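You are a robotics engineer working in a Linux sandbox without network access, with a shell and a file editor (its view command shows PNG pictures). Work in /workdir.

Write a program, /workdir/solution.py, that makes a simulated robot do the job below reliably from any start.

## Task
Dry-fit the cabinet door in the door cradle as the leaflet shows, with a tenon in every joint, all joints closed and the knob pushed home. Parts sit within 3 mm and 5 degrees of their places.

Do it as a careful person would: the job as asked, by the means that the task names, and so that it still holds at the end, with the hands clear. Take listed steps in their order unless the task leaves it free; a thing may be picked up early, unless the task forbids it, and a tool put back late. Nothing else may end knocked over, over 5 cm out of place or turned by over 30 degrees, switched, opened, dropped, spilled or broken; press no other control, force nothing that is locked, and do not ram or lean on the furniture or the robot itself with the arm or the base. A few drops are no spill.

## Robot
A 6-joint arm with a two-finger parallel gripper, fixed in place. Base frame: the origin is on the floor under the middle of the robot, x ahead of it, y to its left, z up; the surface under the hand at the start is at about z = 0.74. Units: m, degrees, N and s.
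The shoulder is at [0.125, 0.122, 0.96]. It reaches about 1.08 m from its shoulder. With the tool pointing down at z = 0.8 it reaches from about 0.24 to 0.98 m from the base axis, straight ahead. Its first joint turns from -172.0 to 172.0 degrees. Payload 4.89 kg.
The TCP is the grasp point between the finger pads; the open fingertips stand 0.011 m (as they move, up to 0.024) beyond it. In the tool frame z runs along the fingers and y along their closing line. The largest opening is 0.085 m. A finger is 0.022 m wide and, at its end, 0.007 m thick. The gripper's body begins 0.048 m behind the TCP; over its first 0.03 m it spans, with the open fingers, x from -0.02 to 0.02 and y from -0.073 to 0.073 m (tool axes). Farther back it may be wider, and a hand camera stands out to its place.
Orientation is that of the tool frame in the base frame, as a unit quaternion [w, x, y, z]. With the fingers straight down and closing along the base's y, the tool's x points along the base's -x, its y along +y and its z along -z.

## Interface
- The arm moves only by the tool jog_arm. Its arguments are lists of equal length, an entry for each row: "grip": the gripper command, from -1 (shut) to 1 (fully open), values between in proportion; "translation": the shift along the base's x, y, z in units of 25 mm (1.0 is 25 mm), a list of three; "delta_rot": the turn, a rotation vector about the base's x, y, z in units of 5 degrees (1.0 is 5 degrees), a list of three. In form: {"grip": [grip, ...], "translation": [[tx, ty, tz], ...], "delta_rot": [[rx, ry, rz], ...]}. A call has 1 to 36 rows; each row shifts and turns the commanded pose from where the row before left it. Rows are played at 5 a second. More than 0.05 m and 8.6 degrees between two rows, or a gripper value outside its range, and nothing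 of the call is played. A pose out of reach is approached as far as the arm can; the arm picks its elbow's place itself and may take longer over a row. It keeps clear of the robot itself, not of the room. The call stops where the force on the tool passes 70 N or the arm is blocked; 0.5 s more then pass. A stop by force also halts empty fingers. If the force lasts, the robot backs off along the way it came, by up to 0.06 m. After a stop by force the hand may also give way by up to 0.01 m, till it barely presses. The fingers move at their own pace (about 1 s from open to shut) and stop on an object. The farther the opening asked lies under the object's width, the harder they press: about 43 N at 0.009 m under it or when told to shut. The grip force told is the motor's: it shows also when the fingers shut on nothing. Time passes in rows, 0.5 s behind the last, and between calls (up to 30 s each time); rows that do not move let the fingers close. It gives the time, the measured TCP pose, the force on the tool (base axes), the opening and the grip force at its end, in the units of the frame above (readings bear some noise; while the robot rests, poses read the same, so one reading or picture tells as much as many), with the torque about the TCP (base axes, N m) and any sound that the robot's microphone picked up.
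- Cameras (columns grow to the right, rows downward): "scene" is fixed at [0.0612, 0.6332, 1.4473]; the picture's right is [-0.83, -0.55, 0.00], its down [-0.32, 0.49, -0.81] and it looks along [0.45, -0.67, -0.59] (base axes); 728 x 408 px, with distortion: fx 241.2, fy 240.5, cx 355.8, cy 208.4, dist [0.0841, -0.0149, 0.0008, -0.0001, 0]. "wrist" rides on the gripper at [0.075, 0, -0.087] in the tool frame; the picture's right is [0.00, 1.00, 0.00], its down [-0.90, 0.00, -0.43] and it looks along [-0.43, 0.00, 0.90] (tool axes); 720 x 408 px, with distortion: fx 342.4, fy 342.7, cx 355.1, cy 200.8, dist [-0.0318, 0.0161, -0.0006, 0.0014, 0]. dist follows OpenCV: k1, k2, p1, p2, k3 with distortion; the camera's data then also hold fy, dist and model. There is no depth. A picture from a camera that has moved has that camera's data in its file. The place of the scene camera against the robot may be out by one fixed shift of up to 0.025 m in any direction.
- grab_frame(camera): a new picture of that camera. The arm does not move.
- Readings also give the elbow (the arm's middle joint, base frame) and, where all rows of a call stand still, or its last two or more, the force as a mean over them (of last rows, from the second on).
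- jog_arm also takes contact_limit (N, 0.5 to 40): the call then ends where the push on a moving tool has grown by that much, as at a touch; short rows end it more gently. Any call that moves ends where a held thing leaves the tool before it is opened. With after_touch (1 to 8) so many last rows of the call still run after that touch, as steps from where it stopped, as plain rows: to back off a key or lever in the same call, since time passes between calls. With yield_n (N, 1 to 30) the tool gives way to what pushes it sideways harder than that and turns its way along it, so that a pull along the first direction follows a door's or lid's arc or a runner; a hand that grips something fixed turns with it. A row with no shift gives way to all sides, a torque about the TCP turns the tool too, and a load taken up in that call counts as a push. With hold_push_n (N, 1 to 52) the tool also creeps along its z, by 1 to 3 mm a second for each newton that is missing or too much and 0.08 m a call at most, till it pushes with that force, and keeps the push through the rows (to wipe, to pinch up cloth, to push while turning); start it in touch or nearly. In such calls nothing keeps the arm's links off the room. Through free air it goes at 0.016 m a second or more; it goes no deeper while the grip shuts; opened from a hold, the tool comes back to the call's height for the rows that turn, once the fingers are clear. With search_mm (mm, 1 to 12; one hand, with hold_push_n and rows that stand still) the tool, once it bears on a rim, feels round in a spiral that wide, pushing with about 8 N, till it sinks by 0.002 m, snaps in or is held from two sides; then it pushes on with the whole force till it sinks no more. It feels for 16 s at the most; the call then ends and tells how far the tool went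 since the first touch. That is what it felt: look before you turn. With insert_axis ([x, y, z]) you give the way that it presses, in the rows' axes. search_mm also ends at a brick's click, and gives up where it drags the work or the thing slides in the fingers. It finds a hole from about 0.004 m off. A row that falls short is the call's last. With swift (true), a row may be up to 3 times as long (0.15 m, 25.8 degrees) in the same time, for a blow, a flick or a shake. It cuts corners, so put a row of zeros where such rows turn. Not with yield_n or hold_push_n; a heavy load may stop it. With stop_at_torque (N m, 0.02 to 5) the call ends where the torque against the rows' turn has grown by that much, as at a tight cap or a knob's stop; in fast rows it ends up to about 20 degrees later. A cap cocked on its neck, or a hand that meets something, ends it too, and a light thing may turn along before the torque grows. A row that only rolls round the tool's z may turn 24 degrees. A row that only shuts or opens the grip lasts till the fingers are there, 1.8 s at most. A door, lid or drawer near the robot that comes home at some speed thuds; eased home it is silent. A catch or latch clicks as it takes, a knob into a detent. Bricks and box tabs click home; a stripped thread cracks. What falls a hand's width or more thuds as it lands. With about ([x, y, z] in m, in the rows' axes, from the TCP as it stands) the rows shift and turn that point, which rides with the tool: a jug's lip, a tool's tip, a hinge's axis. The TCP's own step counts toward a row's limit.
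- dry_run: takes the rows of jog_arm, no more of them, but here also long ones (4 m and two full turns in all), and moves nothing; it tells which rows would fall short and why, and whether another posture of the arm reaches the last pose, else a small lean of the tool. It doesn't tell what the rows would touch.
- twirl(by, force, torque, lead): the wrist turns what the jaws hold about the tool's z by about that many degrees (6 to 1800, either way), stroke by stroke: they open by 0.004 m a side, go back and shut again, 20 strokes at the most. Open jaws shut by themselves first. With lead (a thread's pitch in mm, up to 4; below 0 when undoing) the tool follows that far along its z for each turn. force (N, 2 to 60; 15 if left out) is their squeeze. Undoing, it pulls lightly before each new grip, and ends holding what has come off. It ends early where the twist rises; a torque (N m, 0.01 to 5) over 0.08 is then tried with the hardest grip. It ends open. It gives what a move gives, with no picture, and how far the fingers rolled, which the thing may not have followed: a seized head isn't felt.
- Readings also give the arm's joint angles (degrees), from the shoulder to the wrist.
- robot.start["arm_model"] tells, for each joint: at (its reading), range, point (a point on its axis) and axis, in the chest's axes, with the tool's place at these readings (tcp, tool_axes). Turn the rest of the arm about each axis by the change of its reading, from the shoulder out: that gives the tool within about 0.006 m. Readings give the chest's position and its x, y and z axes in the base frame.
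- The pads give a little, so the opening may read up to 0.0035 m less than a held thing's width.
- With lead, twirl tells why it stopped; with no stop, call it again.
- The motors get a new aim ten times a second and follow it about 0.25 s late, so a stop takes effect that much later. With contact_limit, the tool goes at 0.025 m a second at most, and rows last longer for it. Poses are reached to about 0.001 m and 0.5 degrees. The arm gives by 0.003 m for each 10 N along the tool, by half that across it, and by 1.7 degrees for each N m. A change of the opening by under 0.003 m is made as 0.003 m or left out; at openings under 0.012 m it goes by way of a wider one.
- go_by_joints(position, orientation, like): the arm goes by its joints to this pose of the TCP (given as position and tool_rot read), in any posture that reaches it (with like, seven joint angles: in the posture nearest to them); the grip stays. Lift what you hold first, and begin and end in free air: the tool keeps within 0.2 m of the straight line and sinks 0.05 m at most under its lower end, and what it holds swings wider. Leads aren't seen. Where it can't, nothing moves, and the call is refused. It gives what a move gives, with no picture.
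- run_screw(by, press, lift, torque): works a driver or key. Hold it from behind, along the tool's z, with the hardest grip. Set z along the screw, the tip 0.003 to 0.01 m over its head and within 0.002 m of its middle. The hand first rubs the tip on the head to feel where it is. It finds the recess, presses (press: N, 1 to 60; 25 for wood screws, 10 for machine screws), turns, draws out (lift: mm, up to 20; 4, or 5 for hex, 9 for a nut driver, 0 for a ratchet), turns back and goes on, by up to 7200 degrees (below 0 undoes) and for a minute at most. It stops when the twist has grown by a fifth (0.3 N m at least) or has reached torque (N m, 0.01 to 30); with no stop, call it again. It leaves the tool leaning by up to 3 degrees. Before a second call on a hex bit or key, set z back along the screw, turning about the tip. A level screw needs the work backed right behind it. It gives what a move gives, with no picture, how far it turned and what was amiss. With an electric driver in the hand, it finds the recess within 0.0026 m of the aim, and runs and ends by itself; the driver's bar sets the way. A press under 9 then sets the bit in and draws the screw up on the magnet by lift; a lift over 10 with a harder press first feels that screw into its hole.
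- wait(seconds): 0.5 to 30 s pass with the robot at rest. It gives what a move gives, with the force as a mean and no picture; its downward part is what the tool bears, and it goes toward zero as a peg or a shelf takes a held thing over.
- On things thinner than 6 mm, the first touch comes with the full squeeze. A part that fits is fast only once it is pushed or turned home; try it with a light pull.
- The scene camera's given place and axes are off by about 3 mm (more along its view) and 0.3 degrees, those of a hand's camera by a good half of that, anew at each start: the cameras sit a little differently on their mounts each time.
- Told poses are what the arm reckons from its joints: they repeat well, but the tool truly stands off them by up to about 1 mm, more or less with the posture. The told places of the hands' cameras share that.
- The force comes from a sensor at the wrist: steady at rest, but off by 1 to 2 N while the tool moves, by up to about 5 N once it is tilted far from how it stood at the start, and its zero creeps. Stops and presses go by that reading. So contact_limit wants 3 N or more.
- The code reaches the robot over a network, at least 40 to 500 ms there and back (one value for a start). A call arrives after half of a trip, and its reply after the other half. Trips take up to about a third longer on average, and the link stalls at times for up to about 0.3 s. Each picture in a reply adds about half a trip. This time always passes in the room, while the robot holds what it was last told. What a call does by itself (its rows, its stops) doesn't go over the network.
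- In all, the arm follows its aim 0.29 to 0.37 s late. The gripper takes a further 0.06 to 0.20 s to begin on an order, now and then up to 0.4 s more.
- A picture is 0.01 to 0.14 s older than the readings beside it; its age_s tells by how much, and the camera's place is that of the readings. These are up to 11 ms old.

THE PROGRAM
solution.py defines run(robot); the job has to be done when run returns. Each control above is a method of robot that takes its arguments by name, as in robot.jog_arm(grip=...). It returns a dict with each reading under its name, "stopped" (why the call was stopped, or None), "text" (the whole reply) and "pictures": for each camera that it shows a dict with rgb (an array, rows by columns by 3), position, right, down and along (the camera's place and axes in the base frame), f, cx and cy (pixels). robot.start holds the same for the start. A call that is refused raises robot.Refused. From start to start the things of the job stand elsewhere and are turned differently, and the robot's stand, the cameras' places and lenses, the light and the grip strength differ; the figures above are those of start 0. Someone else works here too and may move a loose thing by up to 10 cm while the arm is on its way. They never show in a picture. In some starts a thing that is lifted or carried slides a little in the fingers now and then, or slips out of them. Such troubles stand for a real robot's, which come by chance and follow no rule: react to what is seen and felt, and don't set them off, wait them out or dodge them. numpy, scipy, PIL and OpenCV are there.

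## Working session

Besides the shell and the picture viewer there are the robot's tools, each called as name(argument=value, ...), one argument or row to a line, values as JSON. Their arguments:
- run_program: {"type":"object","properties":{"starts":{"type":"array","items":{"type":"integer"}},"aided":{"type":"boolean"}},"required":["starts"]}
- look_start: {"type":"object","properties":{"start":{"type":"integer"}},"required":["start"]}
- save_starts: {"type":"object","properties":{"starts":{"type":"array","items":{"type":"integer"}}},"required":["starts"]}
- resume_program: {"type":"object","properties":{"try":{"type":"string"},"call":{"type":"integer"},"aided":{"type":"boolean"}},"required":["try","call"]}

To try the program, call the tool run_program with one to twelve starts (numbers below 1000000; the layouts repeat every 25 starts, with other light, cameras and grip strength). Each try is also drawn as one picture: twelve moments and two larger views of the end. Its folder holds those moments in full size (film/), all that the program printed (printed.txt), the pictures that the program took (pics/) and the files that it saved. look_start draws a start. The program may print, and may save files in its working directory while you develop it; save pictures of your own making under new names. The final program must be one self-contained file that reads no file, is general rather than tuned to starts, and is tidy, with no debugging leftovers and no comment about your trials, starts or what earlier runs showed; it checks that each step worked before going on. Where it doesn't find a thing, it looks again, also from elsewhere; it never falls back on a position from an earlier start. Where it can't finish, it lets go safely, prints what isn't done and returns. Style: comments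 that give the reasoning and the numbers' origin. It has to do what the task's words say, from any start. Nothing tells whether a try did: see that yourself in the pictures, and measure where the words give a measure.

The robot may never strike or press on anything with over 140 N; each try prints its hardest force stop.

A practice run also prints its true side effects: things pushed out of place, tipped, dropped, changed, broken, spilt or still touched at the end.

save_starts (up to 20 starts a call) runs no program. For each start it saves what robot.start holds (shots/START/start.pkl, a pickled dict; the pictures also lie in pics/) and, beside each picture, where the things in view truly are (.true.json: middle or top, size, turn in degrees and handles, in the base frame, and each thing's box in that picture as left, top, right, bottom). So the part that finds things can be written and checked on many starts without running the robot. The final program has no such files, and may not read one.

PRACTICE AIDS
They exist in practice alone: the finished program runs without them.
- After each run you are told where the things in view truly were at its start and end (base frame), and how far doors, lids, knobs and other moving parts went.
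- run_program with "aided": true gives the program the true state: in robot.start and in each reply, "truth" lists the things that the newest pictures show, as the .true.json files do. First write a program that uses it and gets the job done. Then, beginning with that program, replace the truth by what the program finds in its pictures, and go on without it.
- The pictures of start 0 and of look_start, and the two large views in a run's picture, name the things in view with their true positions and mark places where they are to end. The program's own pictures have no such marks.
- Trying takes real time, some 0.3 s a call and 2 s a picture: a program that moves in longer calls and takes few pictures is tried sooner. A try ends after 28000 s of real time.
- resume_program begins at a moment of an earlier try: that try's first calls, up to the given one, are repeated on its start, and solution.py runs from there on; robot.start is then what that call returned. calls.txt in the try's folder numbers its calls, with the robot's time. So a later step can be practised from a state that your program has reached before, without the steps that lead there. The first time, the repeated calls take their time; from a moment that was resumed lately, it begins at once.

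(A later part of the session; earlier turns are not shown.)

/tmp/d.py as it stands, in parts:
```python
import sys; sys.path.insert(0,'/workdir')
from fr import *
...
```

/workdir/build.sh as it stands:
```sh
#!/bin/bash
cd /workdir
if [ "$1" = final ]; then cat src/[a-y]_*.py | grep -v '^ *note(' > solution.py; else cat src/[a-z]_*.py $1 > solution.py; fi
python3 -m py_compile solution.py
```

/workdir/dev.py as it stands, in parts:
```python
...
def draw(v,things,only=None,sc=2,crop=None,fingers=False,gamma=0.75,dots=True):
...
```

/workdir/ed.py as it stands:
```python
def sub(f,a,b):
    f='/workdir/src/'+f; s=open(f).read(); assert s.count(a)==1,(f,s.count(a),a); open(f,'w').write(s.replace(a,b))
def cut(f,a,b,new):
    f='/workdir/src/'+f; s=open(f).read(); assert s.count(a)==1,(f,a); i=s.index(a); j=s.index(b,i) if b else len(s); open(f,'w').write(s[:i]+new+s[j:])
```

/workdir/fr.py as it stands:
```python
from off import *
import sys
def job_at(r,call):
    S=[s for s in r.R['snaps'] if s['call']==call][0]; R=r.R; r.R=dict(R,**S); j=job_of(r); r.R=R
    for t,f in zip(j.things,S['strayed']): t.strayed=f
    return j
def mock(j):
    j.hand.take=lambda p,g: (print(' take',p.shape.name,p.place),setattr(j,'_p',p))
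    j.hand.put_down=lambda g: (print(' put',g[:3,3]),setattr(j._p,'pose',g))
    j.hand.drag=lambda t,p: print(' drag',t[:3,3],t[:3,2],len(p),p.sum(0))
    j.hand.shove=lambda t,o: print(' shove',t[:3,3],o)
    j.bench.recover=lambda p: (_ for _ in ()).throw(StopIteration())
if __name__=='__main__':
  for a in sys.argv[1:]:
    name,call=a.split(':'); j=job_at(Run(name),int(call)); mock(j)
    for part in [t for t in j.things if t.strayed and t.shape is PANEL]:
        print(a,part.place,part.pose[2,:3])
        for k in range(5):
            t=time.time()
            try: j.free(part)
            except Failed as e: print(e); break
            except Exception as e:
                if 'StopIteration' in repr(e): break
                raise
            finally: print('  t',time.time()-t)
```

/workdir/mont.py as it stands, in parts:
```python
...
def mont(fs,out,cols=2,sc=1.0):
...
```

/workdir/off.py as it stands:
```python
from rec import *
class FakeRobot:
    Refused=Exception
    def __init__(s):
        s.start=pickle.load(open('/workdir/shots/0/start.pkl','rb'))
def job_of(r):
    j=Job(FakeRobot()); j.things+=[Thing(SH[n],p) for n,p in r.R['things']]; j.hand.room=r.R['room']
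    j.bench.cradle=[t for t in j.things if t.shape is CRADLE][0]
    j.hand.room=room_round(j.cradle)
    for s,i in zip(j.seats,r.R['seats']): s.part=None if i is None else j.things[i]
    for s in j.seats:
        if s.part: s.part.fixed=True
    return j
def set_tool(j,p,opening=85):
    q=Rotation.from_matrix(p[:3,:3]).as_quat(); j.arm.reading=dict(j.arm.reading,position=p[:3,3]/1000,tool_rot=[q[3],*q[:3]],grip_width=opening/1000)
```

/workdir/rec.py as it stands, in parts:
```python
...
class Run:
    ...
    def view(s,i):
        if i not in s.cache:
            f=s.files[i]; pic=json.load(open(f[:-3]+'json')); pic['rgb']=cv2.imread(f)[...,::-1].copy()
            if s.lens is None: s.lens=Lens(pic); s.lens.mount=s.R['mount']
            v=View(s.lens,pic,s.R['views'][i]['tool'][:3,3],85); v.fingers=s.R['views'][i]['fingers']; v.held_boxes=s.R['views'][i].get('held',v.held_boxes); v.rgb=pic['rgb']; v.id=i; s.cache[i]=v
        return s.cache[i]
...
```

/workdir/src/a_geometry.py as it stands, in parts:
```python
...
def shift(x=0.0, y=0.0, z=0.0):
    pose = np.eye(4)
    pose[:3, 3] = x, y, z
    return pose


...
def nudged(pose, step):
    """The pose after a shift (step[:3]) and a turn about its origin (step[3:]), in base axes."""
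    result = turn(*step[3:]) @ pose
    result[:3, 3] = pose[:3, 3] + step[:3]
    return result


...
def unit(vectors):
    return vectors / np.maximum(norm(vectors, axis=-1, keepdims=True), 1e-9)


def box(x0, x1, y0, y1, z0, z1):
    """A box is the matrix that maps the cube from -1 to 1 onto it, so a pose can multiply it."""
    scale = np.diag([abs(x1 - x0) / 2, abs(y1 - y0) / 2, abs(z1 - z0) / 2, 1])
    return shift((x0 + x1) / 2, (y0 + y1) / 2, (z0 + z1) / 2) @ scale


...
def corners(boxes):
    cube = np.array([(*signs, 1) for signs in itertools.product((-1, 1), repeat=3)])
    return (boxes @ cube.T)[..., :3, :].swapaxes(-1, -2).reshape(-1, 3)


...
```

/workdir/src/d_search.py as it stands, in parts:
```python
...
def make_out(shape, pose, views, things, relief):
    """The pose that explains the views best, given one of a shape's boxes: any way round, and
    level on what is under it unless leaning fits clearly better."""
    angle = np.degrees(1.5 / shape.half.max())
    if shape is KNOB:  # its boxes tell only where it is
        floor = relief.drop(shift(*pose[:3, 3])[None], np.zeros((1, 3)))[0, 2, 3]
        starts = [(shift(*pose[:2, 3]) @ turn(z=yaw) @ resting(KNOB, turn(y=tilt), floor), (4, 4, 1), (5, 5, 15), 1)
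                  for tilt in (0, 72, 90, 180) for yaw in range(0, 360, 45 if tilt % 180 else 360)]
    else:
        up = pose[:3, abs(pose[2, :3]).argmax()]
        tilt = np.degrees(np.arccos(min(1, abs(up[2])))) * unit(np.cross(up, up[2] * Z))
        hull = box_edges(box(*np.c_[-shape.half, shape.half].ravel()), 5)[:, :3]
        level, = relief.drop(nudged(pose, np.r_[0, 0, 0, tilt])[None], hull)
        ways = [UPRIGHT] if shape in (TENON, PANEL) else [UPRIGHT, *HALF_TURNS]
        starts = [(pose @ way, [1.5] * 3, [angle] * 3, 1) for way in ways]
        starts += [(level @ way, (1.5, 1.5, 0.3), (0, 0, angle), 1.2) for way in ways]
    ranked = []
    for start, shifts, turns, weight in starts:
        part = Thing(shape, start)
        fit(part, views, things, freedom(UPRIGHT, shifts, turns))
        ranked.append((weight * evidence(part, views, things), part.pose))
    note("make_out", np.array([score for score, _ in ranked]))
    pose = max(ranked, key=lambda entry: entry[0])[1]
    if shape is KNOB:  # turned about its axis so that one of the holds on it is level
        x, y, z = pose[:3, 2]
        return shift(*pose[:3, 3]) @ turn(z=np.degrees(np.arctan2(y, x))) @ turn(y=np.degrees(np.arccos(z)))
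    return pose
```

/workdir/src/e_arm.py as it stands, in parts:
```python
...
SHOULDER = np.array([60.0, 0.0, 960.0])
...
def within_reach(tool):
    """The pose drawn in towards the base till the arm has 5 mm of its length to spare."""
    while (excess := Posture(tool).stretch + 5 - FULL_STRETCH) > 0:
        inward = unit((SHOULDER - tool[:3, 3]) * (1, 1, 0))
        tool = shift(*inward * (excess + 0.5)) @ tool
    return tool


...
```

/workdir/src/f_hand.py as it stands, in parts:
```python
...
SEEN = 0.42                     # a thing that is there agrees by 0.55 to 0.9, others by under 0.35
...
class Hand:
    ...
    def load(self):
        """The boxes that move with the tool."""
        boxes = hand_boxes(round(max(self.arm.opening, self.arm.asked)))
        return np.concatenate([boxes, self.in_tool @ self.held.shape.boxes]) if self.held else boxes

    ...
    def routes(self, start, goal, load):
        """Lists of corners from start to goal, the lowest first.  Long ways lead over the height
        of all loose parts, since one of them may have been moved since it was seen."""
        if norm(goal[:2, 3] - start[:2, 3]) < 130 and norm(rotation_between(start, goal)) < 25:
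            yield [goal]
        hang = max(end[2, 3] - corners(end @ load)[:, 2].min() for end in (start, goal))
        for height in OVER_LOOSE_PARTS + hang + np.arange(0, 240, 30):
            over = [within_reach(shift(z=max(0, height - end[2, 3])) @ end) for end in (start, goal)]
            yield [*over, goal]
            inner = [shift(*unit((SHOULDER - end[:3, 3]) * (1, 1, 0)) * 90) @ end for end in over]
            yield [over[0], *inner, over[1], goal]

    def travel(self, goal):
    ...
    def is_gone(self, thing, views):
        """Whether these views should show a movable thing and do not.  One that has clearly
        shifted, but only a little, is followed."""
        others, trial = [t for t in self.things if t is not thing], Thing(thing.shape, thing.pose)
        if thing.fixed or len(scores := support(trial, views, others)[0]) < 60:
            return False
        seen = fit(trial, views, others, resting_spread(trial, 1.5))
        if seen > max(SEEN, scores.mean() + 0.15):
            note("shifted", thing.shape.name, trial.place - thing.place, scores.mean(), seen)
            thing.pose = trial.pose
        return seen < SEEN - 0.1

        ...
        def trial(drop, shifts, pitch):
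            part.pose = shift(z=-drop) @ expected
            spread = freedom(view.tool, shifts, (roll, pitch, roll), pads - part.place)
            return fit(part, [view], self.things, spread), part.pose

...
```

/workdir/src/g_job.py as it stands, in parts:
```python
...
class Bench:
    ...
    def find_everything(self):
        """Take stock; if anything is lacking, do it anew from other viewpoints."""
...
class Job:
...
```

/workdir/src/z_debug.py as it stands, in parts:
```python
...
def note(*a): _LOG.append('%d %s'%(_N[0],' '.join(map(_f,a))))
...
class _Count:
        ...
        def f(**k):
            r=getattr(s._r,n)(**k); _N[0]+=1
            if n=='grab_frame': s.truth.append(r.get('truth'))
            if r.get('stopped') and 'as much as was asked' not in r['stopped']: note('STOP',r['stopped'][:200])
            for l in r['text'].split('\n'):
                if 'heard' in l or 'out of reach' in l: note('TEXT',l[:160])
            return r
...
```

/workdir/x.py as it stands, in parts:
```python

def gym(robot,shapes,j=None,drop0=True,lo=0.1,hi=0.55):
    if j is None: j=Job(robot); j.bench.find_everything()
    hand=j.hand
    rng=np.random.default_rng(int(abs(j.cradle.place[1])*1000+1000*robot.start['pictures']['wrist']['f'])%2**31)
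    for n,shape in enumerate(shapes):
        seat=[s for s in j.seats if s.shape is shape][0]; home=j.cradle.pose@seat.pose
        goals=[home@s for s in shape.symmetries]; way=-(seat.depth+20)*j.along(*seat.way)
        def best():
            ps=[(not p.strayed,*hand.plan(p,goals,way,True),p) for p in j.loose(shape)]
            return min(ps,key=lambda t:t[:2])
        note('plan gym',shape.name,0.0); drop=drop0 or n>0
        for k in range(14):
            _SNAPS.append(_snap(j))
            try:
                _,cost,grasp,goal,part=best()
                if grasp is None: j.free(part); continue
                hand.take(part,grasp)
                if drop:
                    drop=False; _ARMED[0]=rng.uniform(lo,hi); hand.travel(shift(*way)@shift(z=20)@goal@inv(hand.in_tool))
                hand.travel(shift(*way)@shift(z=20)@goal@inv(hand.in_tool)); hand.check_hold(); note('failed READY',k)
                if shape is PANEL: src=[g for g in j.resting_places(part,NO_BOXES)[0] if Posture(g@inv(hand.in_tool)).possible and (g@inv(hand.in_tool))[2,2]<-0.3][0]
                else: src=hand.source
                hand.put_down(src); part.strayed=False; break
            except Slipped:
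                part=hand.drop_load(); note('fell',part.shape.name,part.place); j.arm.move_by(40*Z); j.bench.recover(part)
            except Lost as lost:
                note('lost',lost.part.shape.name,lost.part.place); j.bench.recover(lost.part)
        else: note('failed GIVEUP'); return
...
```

```bash
cd /workdir; cat > /tmp/e1.py <<'EOF'
import sys; sys.path.insert(0,'/workdir')
from ed import *
sub('f_hand.py','''            over = [within_reach(shift(z=max(0, height - end[2, 3])) @ end) for end in (start, goal)]
            yield [*over, goal]
            inner = [shift(*unit((SHOULDER - end[:3, 3]) * (1, 1, 0)) * 90) @ end for end in over]
            yield [over[0], *inner, over[1], goal]
''','''            raised = [shift(z=max(0, height - end[2, 3])) @ end for end in (start, goal)]
            over = [within_reach(end) for end in raised]
            yield [*over, goal]
            inner = [shift(*unit((SHOULDER - end[:3, 3]) * (1, 1, 0)) * 90) @ end for end in over]
            yield [over[0], *inner, over[1], goal]
            # A hand that leans can often rise straight only if it rights itself on the way.
            yield [*(within_reach(nudged(end, np.r_[0, 0, 0, righting(-end[:3, 2])])) for end in raised), goal]
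''')
sub('a_geometry.py','''def box(x0, x1,''','''def righting(axis):
    """The rotation vector that turns this unit vector straight up."""
    return np.degrees(np.arccos(min(1, axis[2]))) * unit(np.cross(axis, Z))


def box(x0, x1,''')
sub('d_search.py','''        tilt = np.degrees(np.arccos(min(1, abs(up[2])))) * unit(np.cross(up, up[2] * Z))
''','')
sub('d_search.py','np.r_[0, 0, 0, tilt])[None]','np.r_[0, 0, 0, righting(up * np.sign(up[2]))])[None]')
sub('f_hand.py','''        if seen > max(SEEN, scores.mean() + 0.15):''','''        if seen > max(SEEN, scores.mean() + 0.15) and abs(corners(trial.boxes - thing.boxes)).max() > 2.5:''')
sub('f_hand.py','''  One that has clearly
        shifted, but only a little, is followed."""''','''  One that has shifted
        by just a few mm is followed."""''')
EOF
python3 /tmp/e1.py; python3 /tmp/d.py | sed -n 8,12p
```

```text
[660.04 308.92 889.03] [ 0.  0. -1.] True -74.20928113354414 586.5860998776856 17.605516781964546 6.663447250623461
[[3, 8, 22, 40], [40, 40, 40, 40, 39, 40, 40, 40, 40, 40, 40, 40, 40, 40, 40, 40, 40, 40, 40], [18]]
[[3, 8, 22, 40], [40, 40, 40], [40, 40, 40, 40, 40, 40, 40, 40, 40, 40, 40, 40, 40, 40, 40, 40, 40, 40, 40], [40, 40, 40], [18]]
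[[7, 8, 9, 11, 12, 21, 29, 38, 40], [40, 40, 40, 40, 40, 40, 40, 40, 40, 40, 40, 40, 40, 40, 40, 40, 40], [18]]
[[2, 9, 24, 40, 40], [40, 40, 40, 40, 40, 40, 40, 40, 40, 40, 40, 40, 40, 40, 40, 40, 40, 40, 40], [40, 18]]
```

```bash
cd /workdir; python3 - <<'EOF'
s=open('gym.py').read()
s=s.replace("def gym(robot,shapes,j=None,drop0=True,lo=0.1,hi=0.55):","""def gyms(robot,shapes,**k):
    j=Job(robot); j.bench.find_everything()
    for n,shape in enumerate(shapes):
        try: gym(robot,[shape],j,seed=n,**k)
        except Failed as e:
            note('failed FAIL',e,[f.name for f in _tb.extract_tb(e.__traceback__)][-3:])
            if j.hand.held: return
            for t in j.things: t.strayed=False
def gym(robot,shapes,j=None,drop0=True,lo=0.1,hi=0.55,seed=0):""").replace("%2**31)","%2**31+seed)")
open('gym.py','w').write(s)
EOF
cat gym.py > x.py; echo 'def experiment(robot): gyms(robot,[PLAIN_STILE,KNOB,PANEL,BORED_STILE],lo=0.2,hi=0.6)' >> x.py; ./build.sh x.py
```

```text
(no output)
```

run_program(
  starts=[25,29,31,36],
  aided=true,
)

```text
start 25: the program ran to its end; ended at 953 s after 610 calls; force stops 0; side effects: none; picture: runs/038_start25/film.png
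truly, at the start (base frame, m): plain door stile middle [0.817, -0.089, 0.762], turned 100.0 degrees; bored door stile middle [0.524, -0.125, 0.762], turned 96.0 degrees; door end rail middle [0.55, 0.08, 0.795], turned 67.0 degrees; beech tenon middle [0.706, -0.358, 0.772], turned -71.0 degrees; beech tenon middle [0.779, -0.401, 0.772], turned -71.0 degrees; twin-grooved rail middle [0.551, 0.352, 0.795], turned -156.0 degrees; beech tenon middle [0.727, -0.419, 0.772], turned -71.0 degrees; beech tenon middle [0.81, -0.323, 0.772], turned -71.0 degrees; door end rail middle [0.893, 0.206, 0.795], turned -136.0 degrees; beech tenon middle [0.758, -0.341, 0.772], turned -71.0 degrees; beech tenon middle [0.831, -0.384, 0.772], turned -71.0 degrees; walnut door panel middle [0.71, 0.2, 0.81], turned -90.0 degrees; walnut door panel middle [0.77, 0.2, 0.81], turned -90.0 degrees; walnut door knob middle [0.607, -0.161, 0.76], turned 156.0 degrees; rail stand middle [0.65, 0.2, 0.752], turned -90.0 degrees
truly, at the end (base frame, m): plain door stile middle [0.814, -0.09, 0.762], turned 100.0 degrees; bored door stile middle [0.511, -0.477, 0.89], turned 151.0 degrees; door end rail middle [0.55, 0.08, 0.795], turned 67.0 degrees; beech tenon middle [0.706, -0.358, 0.772], turned -71.0 degrees; beech tenon middle [0.779, -0.401, 0.772], turned -71.0 degrees; twin-grooved rail middle [0.551, 0.352, 0.795], turned -156.0 degrees; beech tenon middle [0.727, -0.419, 0.772], turned -71.0 degrees; beech tenon middle [0.81, -0.323, 0.772], turned -71.0 degrees; door end rail middle [0.893, 0.206, 0.795], turned -136.0 degrees; beech tenon middle [0.758, -0.341, 0.772], turned -71.0 degrees; beech tenon middle [0.831, -0.384, 0.772], turned -71.0 degrees; walnut door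 panel middle [0.71, 0.2, 0.81], turned -90.0 degrees; walnut door panel middle [0.77, 0.198, 0.818], turned -90.0 degrees; walnut door knob middle [0.603, -0.073, 0.76], turned -92.0 degrees; tenon block middle [0.74, -0.381, 0.752], turned -71.0 degrees
cpu 235 MB 713 seats 0

start 29: the program ran to its end; ended at 1439 s after 796 calls; force stops 0; side effects: none; picture: runs/038_start29/film.png
truly, at the start (base frame, m): plain door stile middle [0.633, -0.087, 0.762], turned 73.0 degrees; bored door stile middle [0.89, -0.211, 0.762], turned -84.0 degrees; door end rail middle [0.631, 0.132, 0.795], turned -78.0 degrees; beech tenon middle [0.657, -0.341, 0.772], turned -85.0 degrees; beech tenon middle [0.718, -0.4, 0.772], turned -85.0 degrees; twin-grooved rail middle [0.92, -0.018, 0.795], turned 19.0 degrees; beech tenon middle [0.663, -0.405, 0.772], turned -85.0 degrees; beech tenon middle [0.767, -0.331, 0.772], turned -85.0 degrees; door end rail middle [0.536, 0.14, 0.795], turned -3.0 degrees; beech tenon middle [0.712, -0.336, 0.772], turned -85.0 degrees; beech tenon middle [0.773, -0.395, 0.772], turned -85.0 degrees; walnut door panel middle [0.82, 0.263, 0.81], turned -69.0 degrees; walnut door panel middle [0.876, 0.284, 0.81], turned -69.0 degrees; walnut door knob middle [0.877, -0.472, 0.76], turned 149.0 degrees; tenon block middle [0.685, -0.371, 0.752], turned -85.0 degrees
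truly, at the end (base frame, m): bored door stile middle [0.648, 0.417, 0.89], turned -20.0 degrees; door end rail middle [0.631, 0.132, 0.795], turned -78.0 degrees; beech tenon middle [0.657, -0.341, 0.772], turned -85.0 degrees; beech tenon middle [0.718, -0.4, 0.772], turned -85.0 degrees; twin-grooved rail middle [0.92, -0.018, 0.795], turned 19.0 degrees; beech tenon middle [0.663, -0.405, 0.772], turned -85.0 degrees; beech tenon middle [0.767, -0.331, 0.772], turned -85.0 degrees; door end rail middle [0.536, 0.14, 0.795], turned -3.0 degrees; beech tenon middle [0.712, -0.336, 0.772], turned -85.0 degrees; beech tenon middle [0.773, -0.395, 0.772], turned -85.0 degrees; walnut door panel middle [0.873, 0.283, 0.81], turned 111.0 degrees; walnut door knob middle [0.821, -0.414, 0.76], turned -61.0 degrees; rail stand middle [0.763, 0.242, 0.752], turned -69.0 degrees
cpu 269 MB 729 seats 0

start 31: the program ran to its end; ended at 1124 s after 685 calls; force stops 0; side effects: pd knob stile is still touched; picture: runs/038_start31/film.png
truly, at the start (base frame, m): plain door stile middle [0.654, 0.028, 0.762], turned -94.0 degrees; bored door stile middle [0.534, -0.025, 0.762], turned -88.0 degrees; door end rail middle [0.53, 0.316, 0.795], turned 177.0 degrees; beech tenon middle [0.796, -0.283, 0.772], turned -95.0 degrees; beech tenon middle [0.845, -0.352, 0.772], turned -95.0 degrees; twin-grooved rail middle [0.861, 0.133, 0.795], turned -148.0 degrees; beech tenon middle [0.79, -0.347, 0.772], turned -95.0 degrees; beech tenon middle [0.906, -0.294, 0.772], turned -95.0 degrees; door end rail middle [0.907, 0.283, 0.795], turned 54.0 degrees; beech tenon middle [0.851, -0.289, 0.772], turned -95.0 degrees; beech tenon middle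 [0.9, -0.358, 0.772], turned -95.0 degrees; walnut door panel middle [0.76, 0.3, 0.81], turned -90.0 degrees; walnut door panel middle [0.82, 0.3, 0.81], turned -90.0 degrees; walnut door knob middle [0.636, -0.343, 0.76], turned 137.0 degrees
truly, at the end (base frame, m): plain door stile middle [0.665, 0.024, 0.762], turned -93.0 degrees; bored door stile middle [0.614, -0.015, 0.772], turned -85.0 degrees; door end rail middle [0.53, 0.316, 0.795], turned 177.0 degrees; beech tenon middle [0.796, -0.283, 0.772], turned -95.0 degrees; beech tenon middle [0.845, -0.352, 0.772], turned -95.0 degrees; twin-grooved rail middle [0.861, 0.133, 0.795], turned -148.0 degrees; beech tenon middle [0.79, -0.347, 0.772], turned -95.0 degrees; beech tenon middle [0.906, -0.294, 0.772], turned -95.0 degrees; door end rail middle [0.907, 0.283, 0.795], turned 54.0 degrees; beech tenon middle [0.851, -0.289, 0.772], turned -95.0 degrees; beech tenon middle [0.9, -0.358, 0.772], turned -95.0 degrees; walnut door panel middle [0.755, 0.3, 0.81], turned -90.0 degrees; walnut door panel middle [0.819, 0.3, 0.81], turned -90.0 degrees; walnut door knob middle [0.658, -0.24, 0.751], turned -180.0 degrees; rail stand middle [0.7, 0.3, 0.752], turned -90.0 degrees; tenon block middle [0.818, -0.318, 0.752], turned -95.0 degrees
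cpu 282 MB 720 seats 0

start 36: the program ran to its end; ended at 1659 s after 1026 calls; force stops 0; side effects: none; picture: runs/038_start36/film.png
truly, at the start (base frame, m): plain door stile middle [0.681, -0.075, 0.762], turned -101.0 degrees; bored door stile middle [0.604, -0.207, 0.762], turned -93.0 degrees; door end rail middle [0.84, 0.405, 0.795], turned 92.0 degrees; beech tenon middle [0.725, -0.268, 0.772], turned -90.0 degrees; beech tenon middle [0.78, -0.332, 0.772], turned -90.0 degrees; twin-grooved rail middle [0.917, 0.01, 0.795], turned 27.0 degrees; beech tenon middle [0.725, -0.332, 0.772], turned -90.0 degrees; beech tenon middle [0.835, -0.268, 0.772], turned -90.0 degrees; door end rail middle [0.959, 0.117, 0.795], turned -126.0 degrees; beech tenon middle [0.78, -0.268, 0.772], turned -90.0 degrees; beech tenon middle [0.835, -0.332, 0.772], turned -90.0 degrees; walnut door panel middle [0.854, 0.26, 0.81], turned -96.0 degrees; walnut door panel middle [0.913, 0.253, 0.81], turned -96.0 degrees; walnut door knob middle [0.718, -0.424, 0.76], turned 121.0 degrees; rail stand middle [0.794, 0.266, 0.752], turned -96.0 degrees
truly, at the end (base frame, m): plain door stile middle [0.681, -0.076, 0.762], turned -101.0 degrees; bored door stile middle [0.604, -0.206, 0.762], turned -94.0 degrees; door end rail middle [0.61, 0.014, 0.795], turned 60.0 degrees; beech tenon middle [0.725, -0.268, 0.772], turned -90.0 degrees; beech tenon middle [0.78, -0.332, 0.772], turned -90.0 degrees; twin-grooved rail middle [0.917, 0.01, 0.795], turned 27.0 degrees; beech tenon middle [0.725, -0.332, 0.772], turned -90.0 degrees; beech tenon middle [0.835, -0.268, 0.772], turned -90.0 degrees; door end rail middle [0.959, 0.117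, 0.795], turned -126.0 degrees; beech tenon middle [0.78, -0.268, 0.772], turned -90.0 degrees; beech tenon middle [0.835, -0.332, 0.772], turned -90.0 degrees; walnut door panel middle [0.913, 0.253, 0.81], turned -96.0 degrees; tenon block middle [0.75, -0.3, 0.752], turned -90.0 degrees
cpu 164 MB 603 seats 0
```

```bash
cd /workdir; python3 logs.py 038
```

```text
25 |gps <fell@127> <found 815,-89,763 up 0.0 0.0 1.0 s0.90 @159> SLIP@185 <fell@185> <found 814,-90,762 up 0.0 0.0 1.0 s0.88 @218> h <failed READY 2@248> h|gk <fell@283> <failed FAIL the knob is lost ['gyms', 'gym', 'recover']@375>|gp <fell@395> <found 728,84,771 up 0.0 -0.9 -0.5 s0.67 @432> H(-4,14,2) <failed READY 1@458> h|gbs <fell@492> <found 574,-145,758 up -0.1 -1.0 -0.0 s0.88 @527> <park c7 up -1 0 0> hh <failed READY 2@600> h
29 |gps <fell@129> <found 466,269,744 up -0.0 -1.0 -0.2 s0.14 @162> <found 511,-49,750 up -0.0 1.0 -0.0 s0.90 @218> <park c10 up -1 0 0> hh <failed READY 2@291> SLIP@293 <fell@293> <found 521,-158,750 up 0.0 1.0 0.0 s0.86 @328> <park c10 up 1 0 0> hh <failed READY 4@403> h|gk <lost@430> <failed FAIL the knob is lost ['gyms', 'gym', 'recover']@522>|gp <fell@541> <found 846,273,813 up -0.0 -0.5 0.8 s0.78 @573> <park c21 up 0 0 1> hh <failed READY 2@626> h|gbs <fell@667> <found 845,-216,750 up -0.0 1.0 -0.0 s0.90 @705> <park c12 up 1 0 0> hh <failed READY 2@782> h
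31 |gps <fell@132> <found 653,27,762 up 0.0 0.0 1.0 s0.92 @169> h <failed READY 1@199> SLIP@201 <fell@201> <found 663,24,763 up -0.0 -0.0 1.0 s0.92 @237> h <failed READY 2@267> h|gk <fell@301> <found 614,-197,751 up -0.9 0.0 0.3 s0.67 @338> SLIP@358 <fell@358> <found 594,-224,751 up -0.9 0.0 0.3 s0.71 @395> SLIP@416 <fell@416> <failed FAIL the knob is lost ['gyms', 'gym', 'recover']@509>|gp <fell@527> <found 785,268,819 up 0.0 -0.5 -0.9 s0.70 @560> h <failed READY 1@579> h|gbs <fell@620> <found 615,-15,750 up 0.0 -1.0 -0.0 s0.86 @656> <park c14 up 0 -1 0> <failed FAIL there is no clear way for the arm ['put_down', '_travel', @685>
36 |gps <fell@130> <found 680,-75,762 up 0.0 -0.0 1.0 s0.91 @166> h <failed READY 1@196> h|gk <lost@223> <found 656,-380,761 up -0.0 0.0 -1.0 s0.80 @297> <park c9 up 0 0 -1> h <park c9 up 0 0 -1> h <park c9 up 0 0 -1> h <park c9 up 0 0 -1> h <park c9 up 0 0 -1> h <park c9 up 0 0 -1> h <park c9 up 0 0 -1> h <park c9 up 0 0 -1> h <park c9 up 0 0 -1> h <park c9 up 0 0 -1> h <park c9 up 0 0 -1> h <park c9 up 0 0 -1> h <park c9 up 0 0 -1> h <failed GIVEUP@692>|gp <fell@711> <found 911,253,767 up -0.0 -1.0 0.0 s0.22 @747> <found 963,473,743 up -0.0 -1.0 0.0 s0.72 @804> <park c0 up 0 0 1> H(-1,4,-1) <drag panel 35 -120 43 [-405.26 -0.19 0.00]@835> <found 558,477,743 up 0.0 1.0 -0.0 s0.80 @884> H(-6,6,-6) <failed READY 3@907> H(-1,5,-1)|gbs <fell@945> <found 605,-206,763 up -0.0 -0.0 1.0 s0.83 @980> h <failed READY 1@1013> h
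```

```bash
cd /workdir; awk '$1>=300 && $1<=512' runs/038_start31/log.txt | cut -c1-220; cat > /tmp/d.py <<'EOF'
import sys; sys.path.insert(0,'/workdir')
from fr import *
for n in ('038_start29','038_start36','038_start25','038_start31'):
    r=Run(n); last=None
    for v,T in zip(r.R['views'],r.R['truth']):
        for t in T or []:
            if 'knob' in t['name']:
                k=(tuple(np.round(np.array(t['centre'])*1000/3)),t.get('tilt'))
                if k!=last: print(n,v['call'],np.array(t['centre'])*1000,t.get('tilt'),t.get('foot_top_z'))
                last=k
EOF
python3 /tmp/d.py
```

```text
300 TEXT heard: thud
301 TEXT injected 0.23
301 fell knob [650.28 -284.64 919.56]
318 hunt 0.12
318 guess [614.15 -195.33 750.00] [0.01 -0.97 0.23]
338 hunt 0.30
338 make_out [-45.20 -51.78 156.76 158.46 -59.40 -46.28 -39.95 -51.98 -55.85 -51.40 155.80 145.03 -64.62 -48.11 -44.19 -38.72 -40.78 -12.85]
338 found knob [613.77 -197.27 751.06] [-0.95 0.00 0.31] 0.67
356 grip 27.50 27.60 [0.47 0.43 0.19]
358 STOP stopped in row 5: the held thing left the tool; the commanded pose is now the measured one
358 TEXT heard: thud
358 fell knob [613.82 -197.66 906.99]
375 hunt 0.14
375 guess [593.58 -221.93 748.87] [0.08 -0.97 0.23]
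395 hunt 0.27
395 make_out [-45.18 -45.91 168.06 168.47 -61.35 -50.42 -41.23 -41.19 -20.85 -51.59 38.57 65.24 -54.87 -59.17 -56.43 -33.29 -41.71 -6.14]
395 found knob [593.52 -223.76 751.14] [-0.95 0.00 0.31] 0.71
413 grip 27.50 27.60 [0.06 -0.21 0.29]
416 STOP stopped in row 6: the held thing left the tool; the commanded pose is now the measured one
416 TEXT heard: thud
416 fell knob [602.93 -193.71 913.49]
433 hunt -0.03
471 hunt -0.11
471 hunt -0.11
509 hunt -0.43
509 hunt -0.43
509 failed FAIL the knob is lost ['gyms', 'gym', 'recover']
509 plan gym panel 0.00
038_start29 4 [ 877. -472.  760.] 0 [0.74, 0.78]
038_start29 430 [ 821. -414.  760.] 180 [0.74, 0.78]
038_start36 4 [ 718. -424.  760.] 0 [0.74, 0.78]
038_start36 223 [ 656. -380.  760.] 180 [0.74, 0.78]
038_start36 319 [ 609. -498.  800.] 180 [0.78, 0.82]
038_start36 333 [ 609. -497.  760.] 180 [0.74, 0.78]
038_start36 349 [ 610. -497.  799.] 179 [0.779, 0.82]
038_start36 362 [ 609. -498.  760.] 180 [0.74, 0.78]
038_start36 379 [ 610. -498.  800.] 179 [0.779, 0.82]
038_start36 392 [ 610. -498.  760.] 180 [0.74, 0.78]
038_start36 409 [ 610. -498.  799.] 179 [0.778, 0.819]
038_start36 423 [ 610. -498.  760.] 180 [0.74, 0.78]
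038_start36 440 [ 610. -498.  799.] 180 [0.779, 0.819]
038_start36 453 [ 610. -498.  760.] 180 [0.74, 0.78]
038_start36 470 [ 610. -498.  799.] 179 [0.779, 0.819]
038_start36 484 [ 610. -497.  760.] 180 [0.74, 0.78]
038_start36 500 [ 610. -498.  799.] 179 [0.778, 0.819]
038_start36 514 [ 610. -498.  760.] 180 [0.74, 0.78]
038_start36 530 [ 610. -499.  799.] 179 [0.778, 0.819]
038_start36 544 [ 610. -498.  760.] 180 [0.74, 0.78]
038_start36 560 [ 610. -498.  799.] 179 [0.779, 0.82]
038_start36 574 [ 610. -499.  760.] 180 [0.74, 0.78]
038_start36 590 [ 610. -498.  799.] 180 [0.779, 0.819]
038_start36 604 [ 609. -497.  760.] 180 [0.74, 0.78]
038_start36 620 [ 610. -499.  799.] 179 [0.779, 0.82]
038_start36 634 [ 609. -498.  760.] 180 [0.74, 0.78]
038_start36 651 [ 610. -499.  799.] 179 [0.779, 0.82]
038_start36 666 [ 609. -497.  760.] 180 [0.74, 0.78]
038_start36 684 [ 610. -498.  799.] 179 [0.779, 0.819]
038_start36 697 [ 610. -498.  760.] 180 [0.74, 0.78]
038_start25 4 [ 607. -161.  760.] 0 [0.74, 0.78]
038_start25 288 [603. -73. 760.] 180 [0.74, 0.78]
038_start31 4 [ 636. -343.  760.] 0 [0.74, 0.78]
038_start31 306 [ 614. -197.  751.] 72 [0.729, 0.772]
038_start31 363 [ 593. -224.  751.] 72 [0.73, 0.771]
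038_start31 421 [ 658. -240.  751.] 72 [0.726, 0.775]
```

```bash
cd /workdir; cat > /tmp/d.py <<'EOF'
import sys; sys.path.insert(0,'/workdir')
from fr import *
ims=[]
for n,c in (('038_start29',430),('038_start36',223)):
    r=Run(n)
    ids=[i for i,v in enumerate(r.R['views']) if v['call']<=c][-4:]
    for i in ids:
        v=r.R['views'][i]; print(n,i,v['call'],v['tool'][:3,3],v['tool'][:3,2],[(np.array(t['centre'])*1000,t['tilt']) for t in r.R['truth'][i] or [] if 'knob' in t['name']])
    for i in ids[1:]: ims.append(draw(r.view(i),[],sc=1))
mont(ims,'pics/m1.png',3,0.7)
EOF
python3 /tmp/d.py; awk '$1>=403 && $1<=431' runs/038_start29/log.txt | grep -v probe;  sed -n '418,431p' runs/038_start29/calls.txt | cut -c1-200
```

```text
038_start29 98 408 [ 537.7 -576.7  936.5] [ 0.71  0.01 -0.7 ] [(array([ 877., -472.,  760.]), 0)]
038_start29 99 424 [ 911.3 -463.1  891.7] [ 0.06 -0.49 -0.87] [(array([ 877., -472.,  760.]), 0)]
038_start29 100 427 [ 840.6 -471.5  892.1] [ 0.06 -0.5  -0.86] [(array([ 877., -472.,  760.]), 0)]
038_start29 101 430 [ 874.2 -445.9  817.3] [ 0.07 -0.49 -0.87] [(array([ 821., -414.,  760.]), 180)]
038_start36 53 201 [681.8 -75.8 823.7] [-0. -0. -1.] [(array([ 718., -424.,  760.]), 0)]
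038_start36 54 217 [ 740.5 -450.8  892. ] [-0.43 -0.27 -0.86] [(array([ 718., -424.,  760.]), 0)]
038_start36 55 220 [ 702.8 -392.9  891.4] [-0.42 -0.27 -0.87] [(array([ 718., -424.,  760.]), 0)]
038_start36 56 223 [ 740.1 -410.1  816.9] [-0.42 -0.27 -0.87] [(array([ 656., -380.,  760.]), 180)]
403 hold 0.98 0.98 [0.28 0.15 0.18] [-0.01 0.23 0.02]
403 failed READY 4
408 hold 0.90 0.90 [-0.24 -0.04 0.32] [-0.02 0.15 0.01]
417 plan gym knob 0.00
430 lost knob [877.12 -471.40 759.18]
418 734.1 s jog_arm
419 736.0 s jog_arm
420 741.5 s jog_arm
421 743.1 s jog_arm
422 744.2 s jog_arm
423 745.4 s jog_arm
424 745.6 s grab_frame
425 747.4 s jog_arm
426 748.6 s jog_arm
427 748.8 s grab_frame
428 750.6 s jog_arm
429 751.7 s jog_arm
430 752.0 s grab_frame
431 754.0 s jog_arm
```

View /workdir/pics/m1.png

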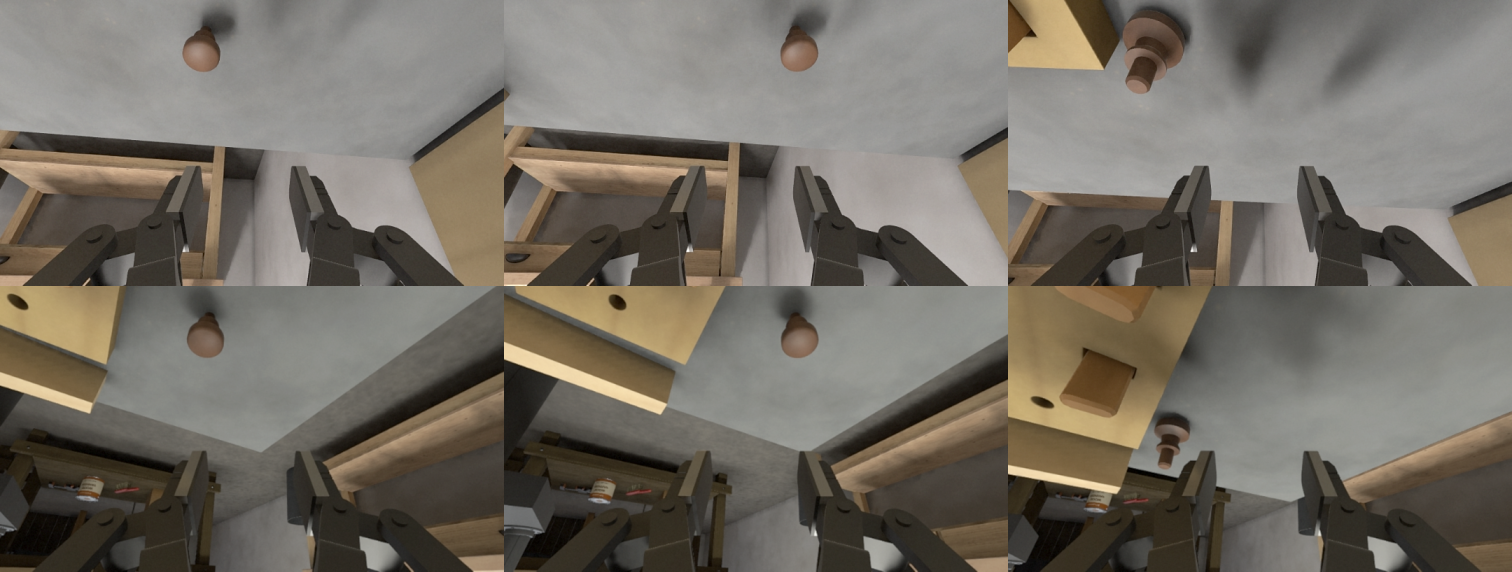

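```bash
cd /workdir; grep -c "" runs/0[1-3]*/log.txt | wc -l; grep " lost " runs/0[1-3]*/log.txt | cut -c1-110; ls -d runs/0[0-3]* | sed 's/runs.//' | tr '\n' ' '
```

```text
61
runs/026_start55/log.txt:263 lost tenon [820.17 -99.76 760.58]
runs/026_start55/log.txt:321 lost tenon [821.39 -92.65 759.67]
runs/026_start55/log.txt:377 lost tenon [818.14 -113.64 760.61]
runs/026_start55/log.txt:425 lost tenon [821.15 -92.18 763.61]
runs/026_start55/log.txt:481 lost tenon [821.90 -96.21 753.05]
runs/026_start55/log.txt:530 lost tenon [820.05 -97.31 765.57]
runs/026_start55/log.txt:586 lost tenon [820.89 -98.25 760.04]
runs/026_start55/log.txt:643 lost tenon [820.34 -98.70 766.31]
runs/026_start55/log.txt:696 lost tenon [821.18 -90.62 763.66]
runs/026_start55/log.txt:751 lost tenon [820.79 -101.50 762.81]
runs/026_start55/log.txt:809 lost tenon [821.53 -98.57 754.75]
runs/026_start55/log.txt:859 lost tenon [820.84 -94.86 764.13]
runs/026_start55/log.txt:913 lost tenon [813.40 -93.93 773.90]
runs/026_start60/log.txt:468 lost tenon [720.89 -92.92 761.81]
runs/035_start26/log.txt:190 lost panel [678.96 126.78 810.12]
runs/035_start27/log.txt:193 lost panel [863.89 250.36 809.45]
runs/036_start27/log.txt:723 lost panel [738.75 484.03 820.37]
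runs/036_start27/log.txt:771 lost panel [738.81 478.18 813.48]
runs/036_start27/log.txt:817 lost panel [738.97 476.20 813.50]
runs/036_start27/log.txt:850 lost panel [740.44 506.19 809.27]
runs/036_start27/log.txt:897 lost panel [738.43 477.67 813.34]
runs/036_start27/log.txt:944 lost panel [738.99 476.62 812.85]
runs/036_start27/log.txt:991 lost panel [739.04 474.78 813.10]
runs/036_start27/log.txt:1038 lost panel [738.78 474.38 813.25]
runs/038_start25/log.txt:375 failed FAIL the knob is lost ['gyms', 'gym', 'recover']
runs/038_start29/log.txt:430 lost knob [877.12 -471.40 759.18]
runs/038_start29/log.txt:522 failed FAIL the knob is lost ['gyms', 'gym', 'recover']
runs/038_start31/log.txt:509 failed FAIL the knob is lost ['gyms', 'gym', 'recover']
runs/038_start36/log.txt:223 lost knob [718.03 -424.18 759.71]
002_start1 003_start0 004_start0 005_start0 006_start0 007_start0 008_start0 009_start0 010_start0 011_start0 012_start25 012_start26 012_start27 012_start28 012_start29 012_start30 012_start31 012_start32 012_start33 012_start34 012_start35 012_start36 013_start25 014_start25 015_start25 016_start25 017_start25 018_start0 019_start25 020_start25 021_start50 022_start26 022_start27 022_start50 023_start26 023_start28 023_start29 023_start30 023_start31 023_start33 024_start28 025_start25 025_start26 025_start27 025_start30 025_start31 025_start32 025_start34 025_start35 025_start36 026_start55 026_start57 026_start60 027_start26 028_start26 029_start25 029_start27 029_start29 029_start31 029_start32 029_start34 029_start35 029_start36 030_start35 031_start50 031_start52 031_start53 031_start54 031_start56 031_start58 031_start59 031_start61 032_start58 033_start25 034_start58 035_start26 035_start27 035_start32 035_start34 036_start27 037_start26 037_start28 037_start30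 037_start33 038_start25 038_start29 038_start31 038_start36 
```

```bash
cd /workdir; grep -l "plan knob\|plan gym knob" runs/0*/log.txt | cut -d/ -f2 | tr '\n' ' '; echo; for s in 29 36; do python3 logs.py 029 $s | cut -c1-400; python3 logs.py 025 $s | cut -c1-400; done; cat moved2.py | head -30
```

```text
023_start28 023_start29 024_start28 025_start26 025_start35 026_start57 030_start35 031_start50 031_start52 031_start53 031_start58 031_start59 032_start58 034_start58 038_start25 038_start29 038_start31 038_start36 
29 <failed ):@50>
36 <failed ):@49>
36 |ps hd1|flt hd-1|mlt hd-1|llt hd-0|fr hd-0|mr H(-0,22,-0) d-1|lr hd-0|fp hd0|lp hd-0|fut SLIP@648 <fell@648> EXC play:849 < follow:857 < travel:1024 < feel_into_joint:1533 < fill:1633 < _fl:1699 Slipped(..el:1024 < feel_into_joint:1533 < fill:1633 < _fl:1699 Slipped('the part left the fingers')
import pickle,glob,sys,json,numpy as np
for d in sorted(sum([glob.glob(f'runs/{p}_start*') for p in sys.argv[1:]],[])):
    try: R=pickle.load(open(d+'/rec.pkl','rb'))
    except Exception: continue
    s=int(d.split('start')[1])%25
    f=glob.glob(f'shots/{s}/pics/*scene*true.json')+glob.glob(f'shots/{s+25}/pics/*scene*true.json')
    if not f: print(d,'no shot'); continue
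    T0=json.load(open(f[0])); T0=T0 if isinstance(T0,list) else T0.get('things',T0)
    out={}
    for i,T in enumerate(R['truth'][:30]):
        for t in T or []:
            c=np.array(t['centre'])*1000
            ds=[np.linalg.norm(c-np.array(u['centre'])*1000) for u in T0 if u['name']==t['name']]
            if ds and min(ds)>4 and 'tenon' not in t['name'] : out.setdefault(t['name'],(i,round(min(ds))))
    print(d,out)
```

```bash
cd /workdir; for r in 023_start28 023_start29 024_start28 025_start26 025_start35 026_start57; do echo $r; grep -A4 "plan knob" runs/$r/log.txt | head -6 | cut -c1-140; done; python3 - <<'EOF'
import pickle,glob,numpy as np
for d in sorted(glob.glob('runs/02[3-9]_*')+glob.glob('runs/03*')):
    try: R=pickle.load(open(d+'/rec.pkl','rb'))
    except Exception: continue
    ks=[(v['call'],t['tilt'],tuple(np.round(np.array(t['centre'])*1000))) for v,T in zip(R['views'],R['truth']) for t in (T or []) if 'knob' in t['name']]
    if ks and any(k[1]>100 for k in ks): print(d,ks[0],[k for k in ks if k[1]>100][0])
EOF
```

```text
023_start28
849 plan knob 4.34 [-40.00 17.00 27.60 9.94]
EXC travel:963 < sight:1370 < fetch:1359 < fill:1505 < run:1521 < run:1525 Failed('there is no clear way for the arm')
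023_start29
831 plan knob 3.61 [-30.00 17.00 27.60 6.70]
EXC travel:963 < sight:1370 < fetch:1359 < fill:1505 < run:1521 < run:1525 Failed('there is no clear way for the arm')
024_start28
851 plan knob 4.63 [-30.00 17.00 27.60 6.70]
886 hold 0.67 0.69 [0.42 -0.02 -0.46] [-0.05 -0.03 0.03]
893 peg (0, 0.1) [-0.45 3.09 0.76] rocked 1.83 depth 1.26 0.90 [-0.10 1.24 0.73] False
896 hold 0.56 0.63 [-0.07 -0.18 -0.23] [-0.01 -0.18 0.01]
903 peg (0, 0.7) [-0.05 2.31 0.38] rocked 1.39 depth 0.92 0.94 [0.22 1.20 0.09] False
025_start26
932 plan knob 7.93 [-50.00 -23.00 27.60 0.00]
960 grip 27.50 27.60 [0.36 -0.19 -0.06]
965 hold 0.74 0.76 [0.12 0.12 0.17] [-0.01 0.06 0.01]
976 peg (0, -0.2) [-0.01 2.76 -0.15] rocked 2.67 depth 0.10 0.90 [-0.41 0.38 1.93] False
979 hold 0.74 0.76 [0.10 0.20 -0.08] [-0.07 0.10 0.08]
025_start35
870 plan knob 9.75 [-50.00 -26.00 27.60 -5.92]
897 grip 28.10 27.60 [-0.30 -0.37 0.43]
902 hold 0.68 0.69 [0.22 -0.18 -0.33] [-0.01 0.10 0.01]
908 peg (0, -0.2) [-0.08 2.73 -0.29] rocked 2.90 depth -0.17 0.87 [-1.80 0.98 -1.55] False
911 hold 0.67 0.70 [0.24 0.10 -0.20] [0.01 0.16 -0.01]
026_start57
1339 plan knob 8.12 [-50.00 -26.00 27.60 11.85]
1367 grip 28.10 27.60 [0.27 0.46 -0.30]
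1370 TEXT heard: thud, thud
1371 TEXT heard: thud
1371 TEXT injected 0.19
runs/026_start57 (4, 0, (np.float64(651.0), np.float64(-71.0), np.float64(772.0))) (1376, 180, (np.float64(696.0), np.float64(-968.0), np.float64(20.0)))
runs/038_start25 (4, 0, (np.float64(607.0), np.float64(-161.0), np.float64(760.0))) (288, 180, (np.float64(603.0), np.float64(-73.0), np.float64(760.0)))
runs/038_start29 (4, 0, (np.float64(877.0), np.float64(-472.0), np.float64(760.0))) (430, 180, (np.float64(821.0), np.float64(-414.0), np.float64(760.0)))
runs/038_start36 (4, 0, (np.float64(718.0), np.float64(-424.0), np.float64(760.0))) (223, 180, (np.float64(656.0), np.float64(-380.0), np.float64(760.0)))
```

```bash
cd /workdir; for r in 023 024 025 026 029 030 031; do python3 logs.py $r 2>/dev/null | python3 -c "
import sys,re
for l in sys.stdin:
    st=l.split()[0]; seats=l.split('|')[1:]
    ev=[s.split()[0]+':'+' '.join(re.findall(r'H\([^)]*\)|SLIP',s)) for s in seats if 'H(' in s or 'SLIP' in s]
    if seats: print('$r',st,len(seats),' | '.join(ev)[:200])
"; done
```

```text
023 26 5 llt:H(-2,2,-1)
023 28 14 flt:H(-1,1,-1) | lut:H(-1,1,-1)
023 29 14 mlt:H(-2,1,-1) | lp:H(-1,8,0) | mut:H(-2,1,-1)
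023 30 12 llt:H(-2,2,-1) | fut:H(-1,3,-1)
023 31 3 
023 33 11 fut:H(-1,2,-1)
024 28 1 
025 25 6 mr:SLIP
025 26 14 mut:H(1,3,0) | bs:H(-1,3,-2)
025 27 10 fut:SLIP
025 30 13 
025 31 9 fp:H(-0,20,-0) | lp:SLIP
025 32 1 ps:H(2,8,8)
025 34 4 llt:SLIP
025 35 14 bs:H(1,3,2)
025 36 10 mr:H(-0,22,-0) | fut:SLIP
026 55 15 
026 57 22 mr:H(-2,17,-4)
026 60 7 ps:H(-2,16,-5) H(-2,5,0)
030 35 14 ps:H(1,4,-0) | mlt:H(-0,4,1) | fr:H(0,2,-0) | lp:H(-1,6,-0)
031 50 14 lp:H(-0,7,0) | bs:H(-1,7,-4)
031 52 16 
031 53 14 
031 58 15 k:H(-1,3,5) H(1,-2,-2)
031 59 14 
```

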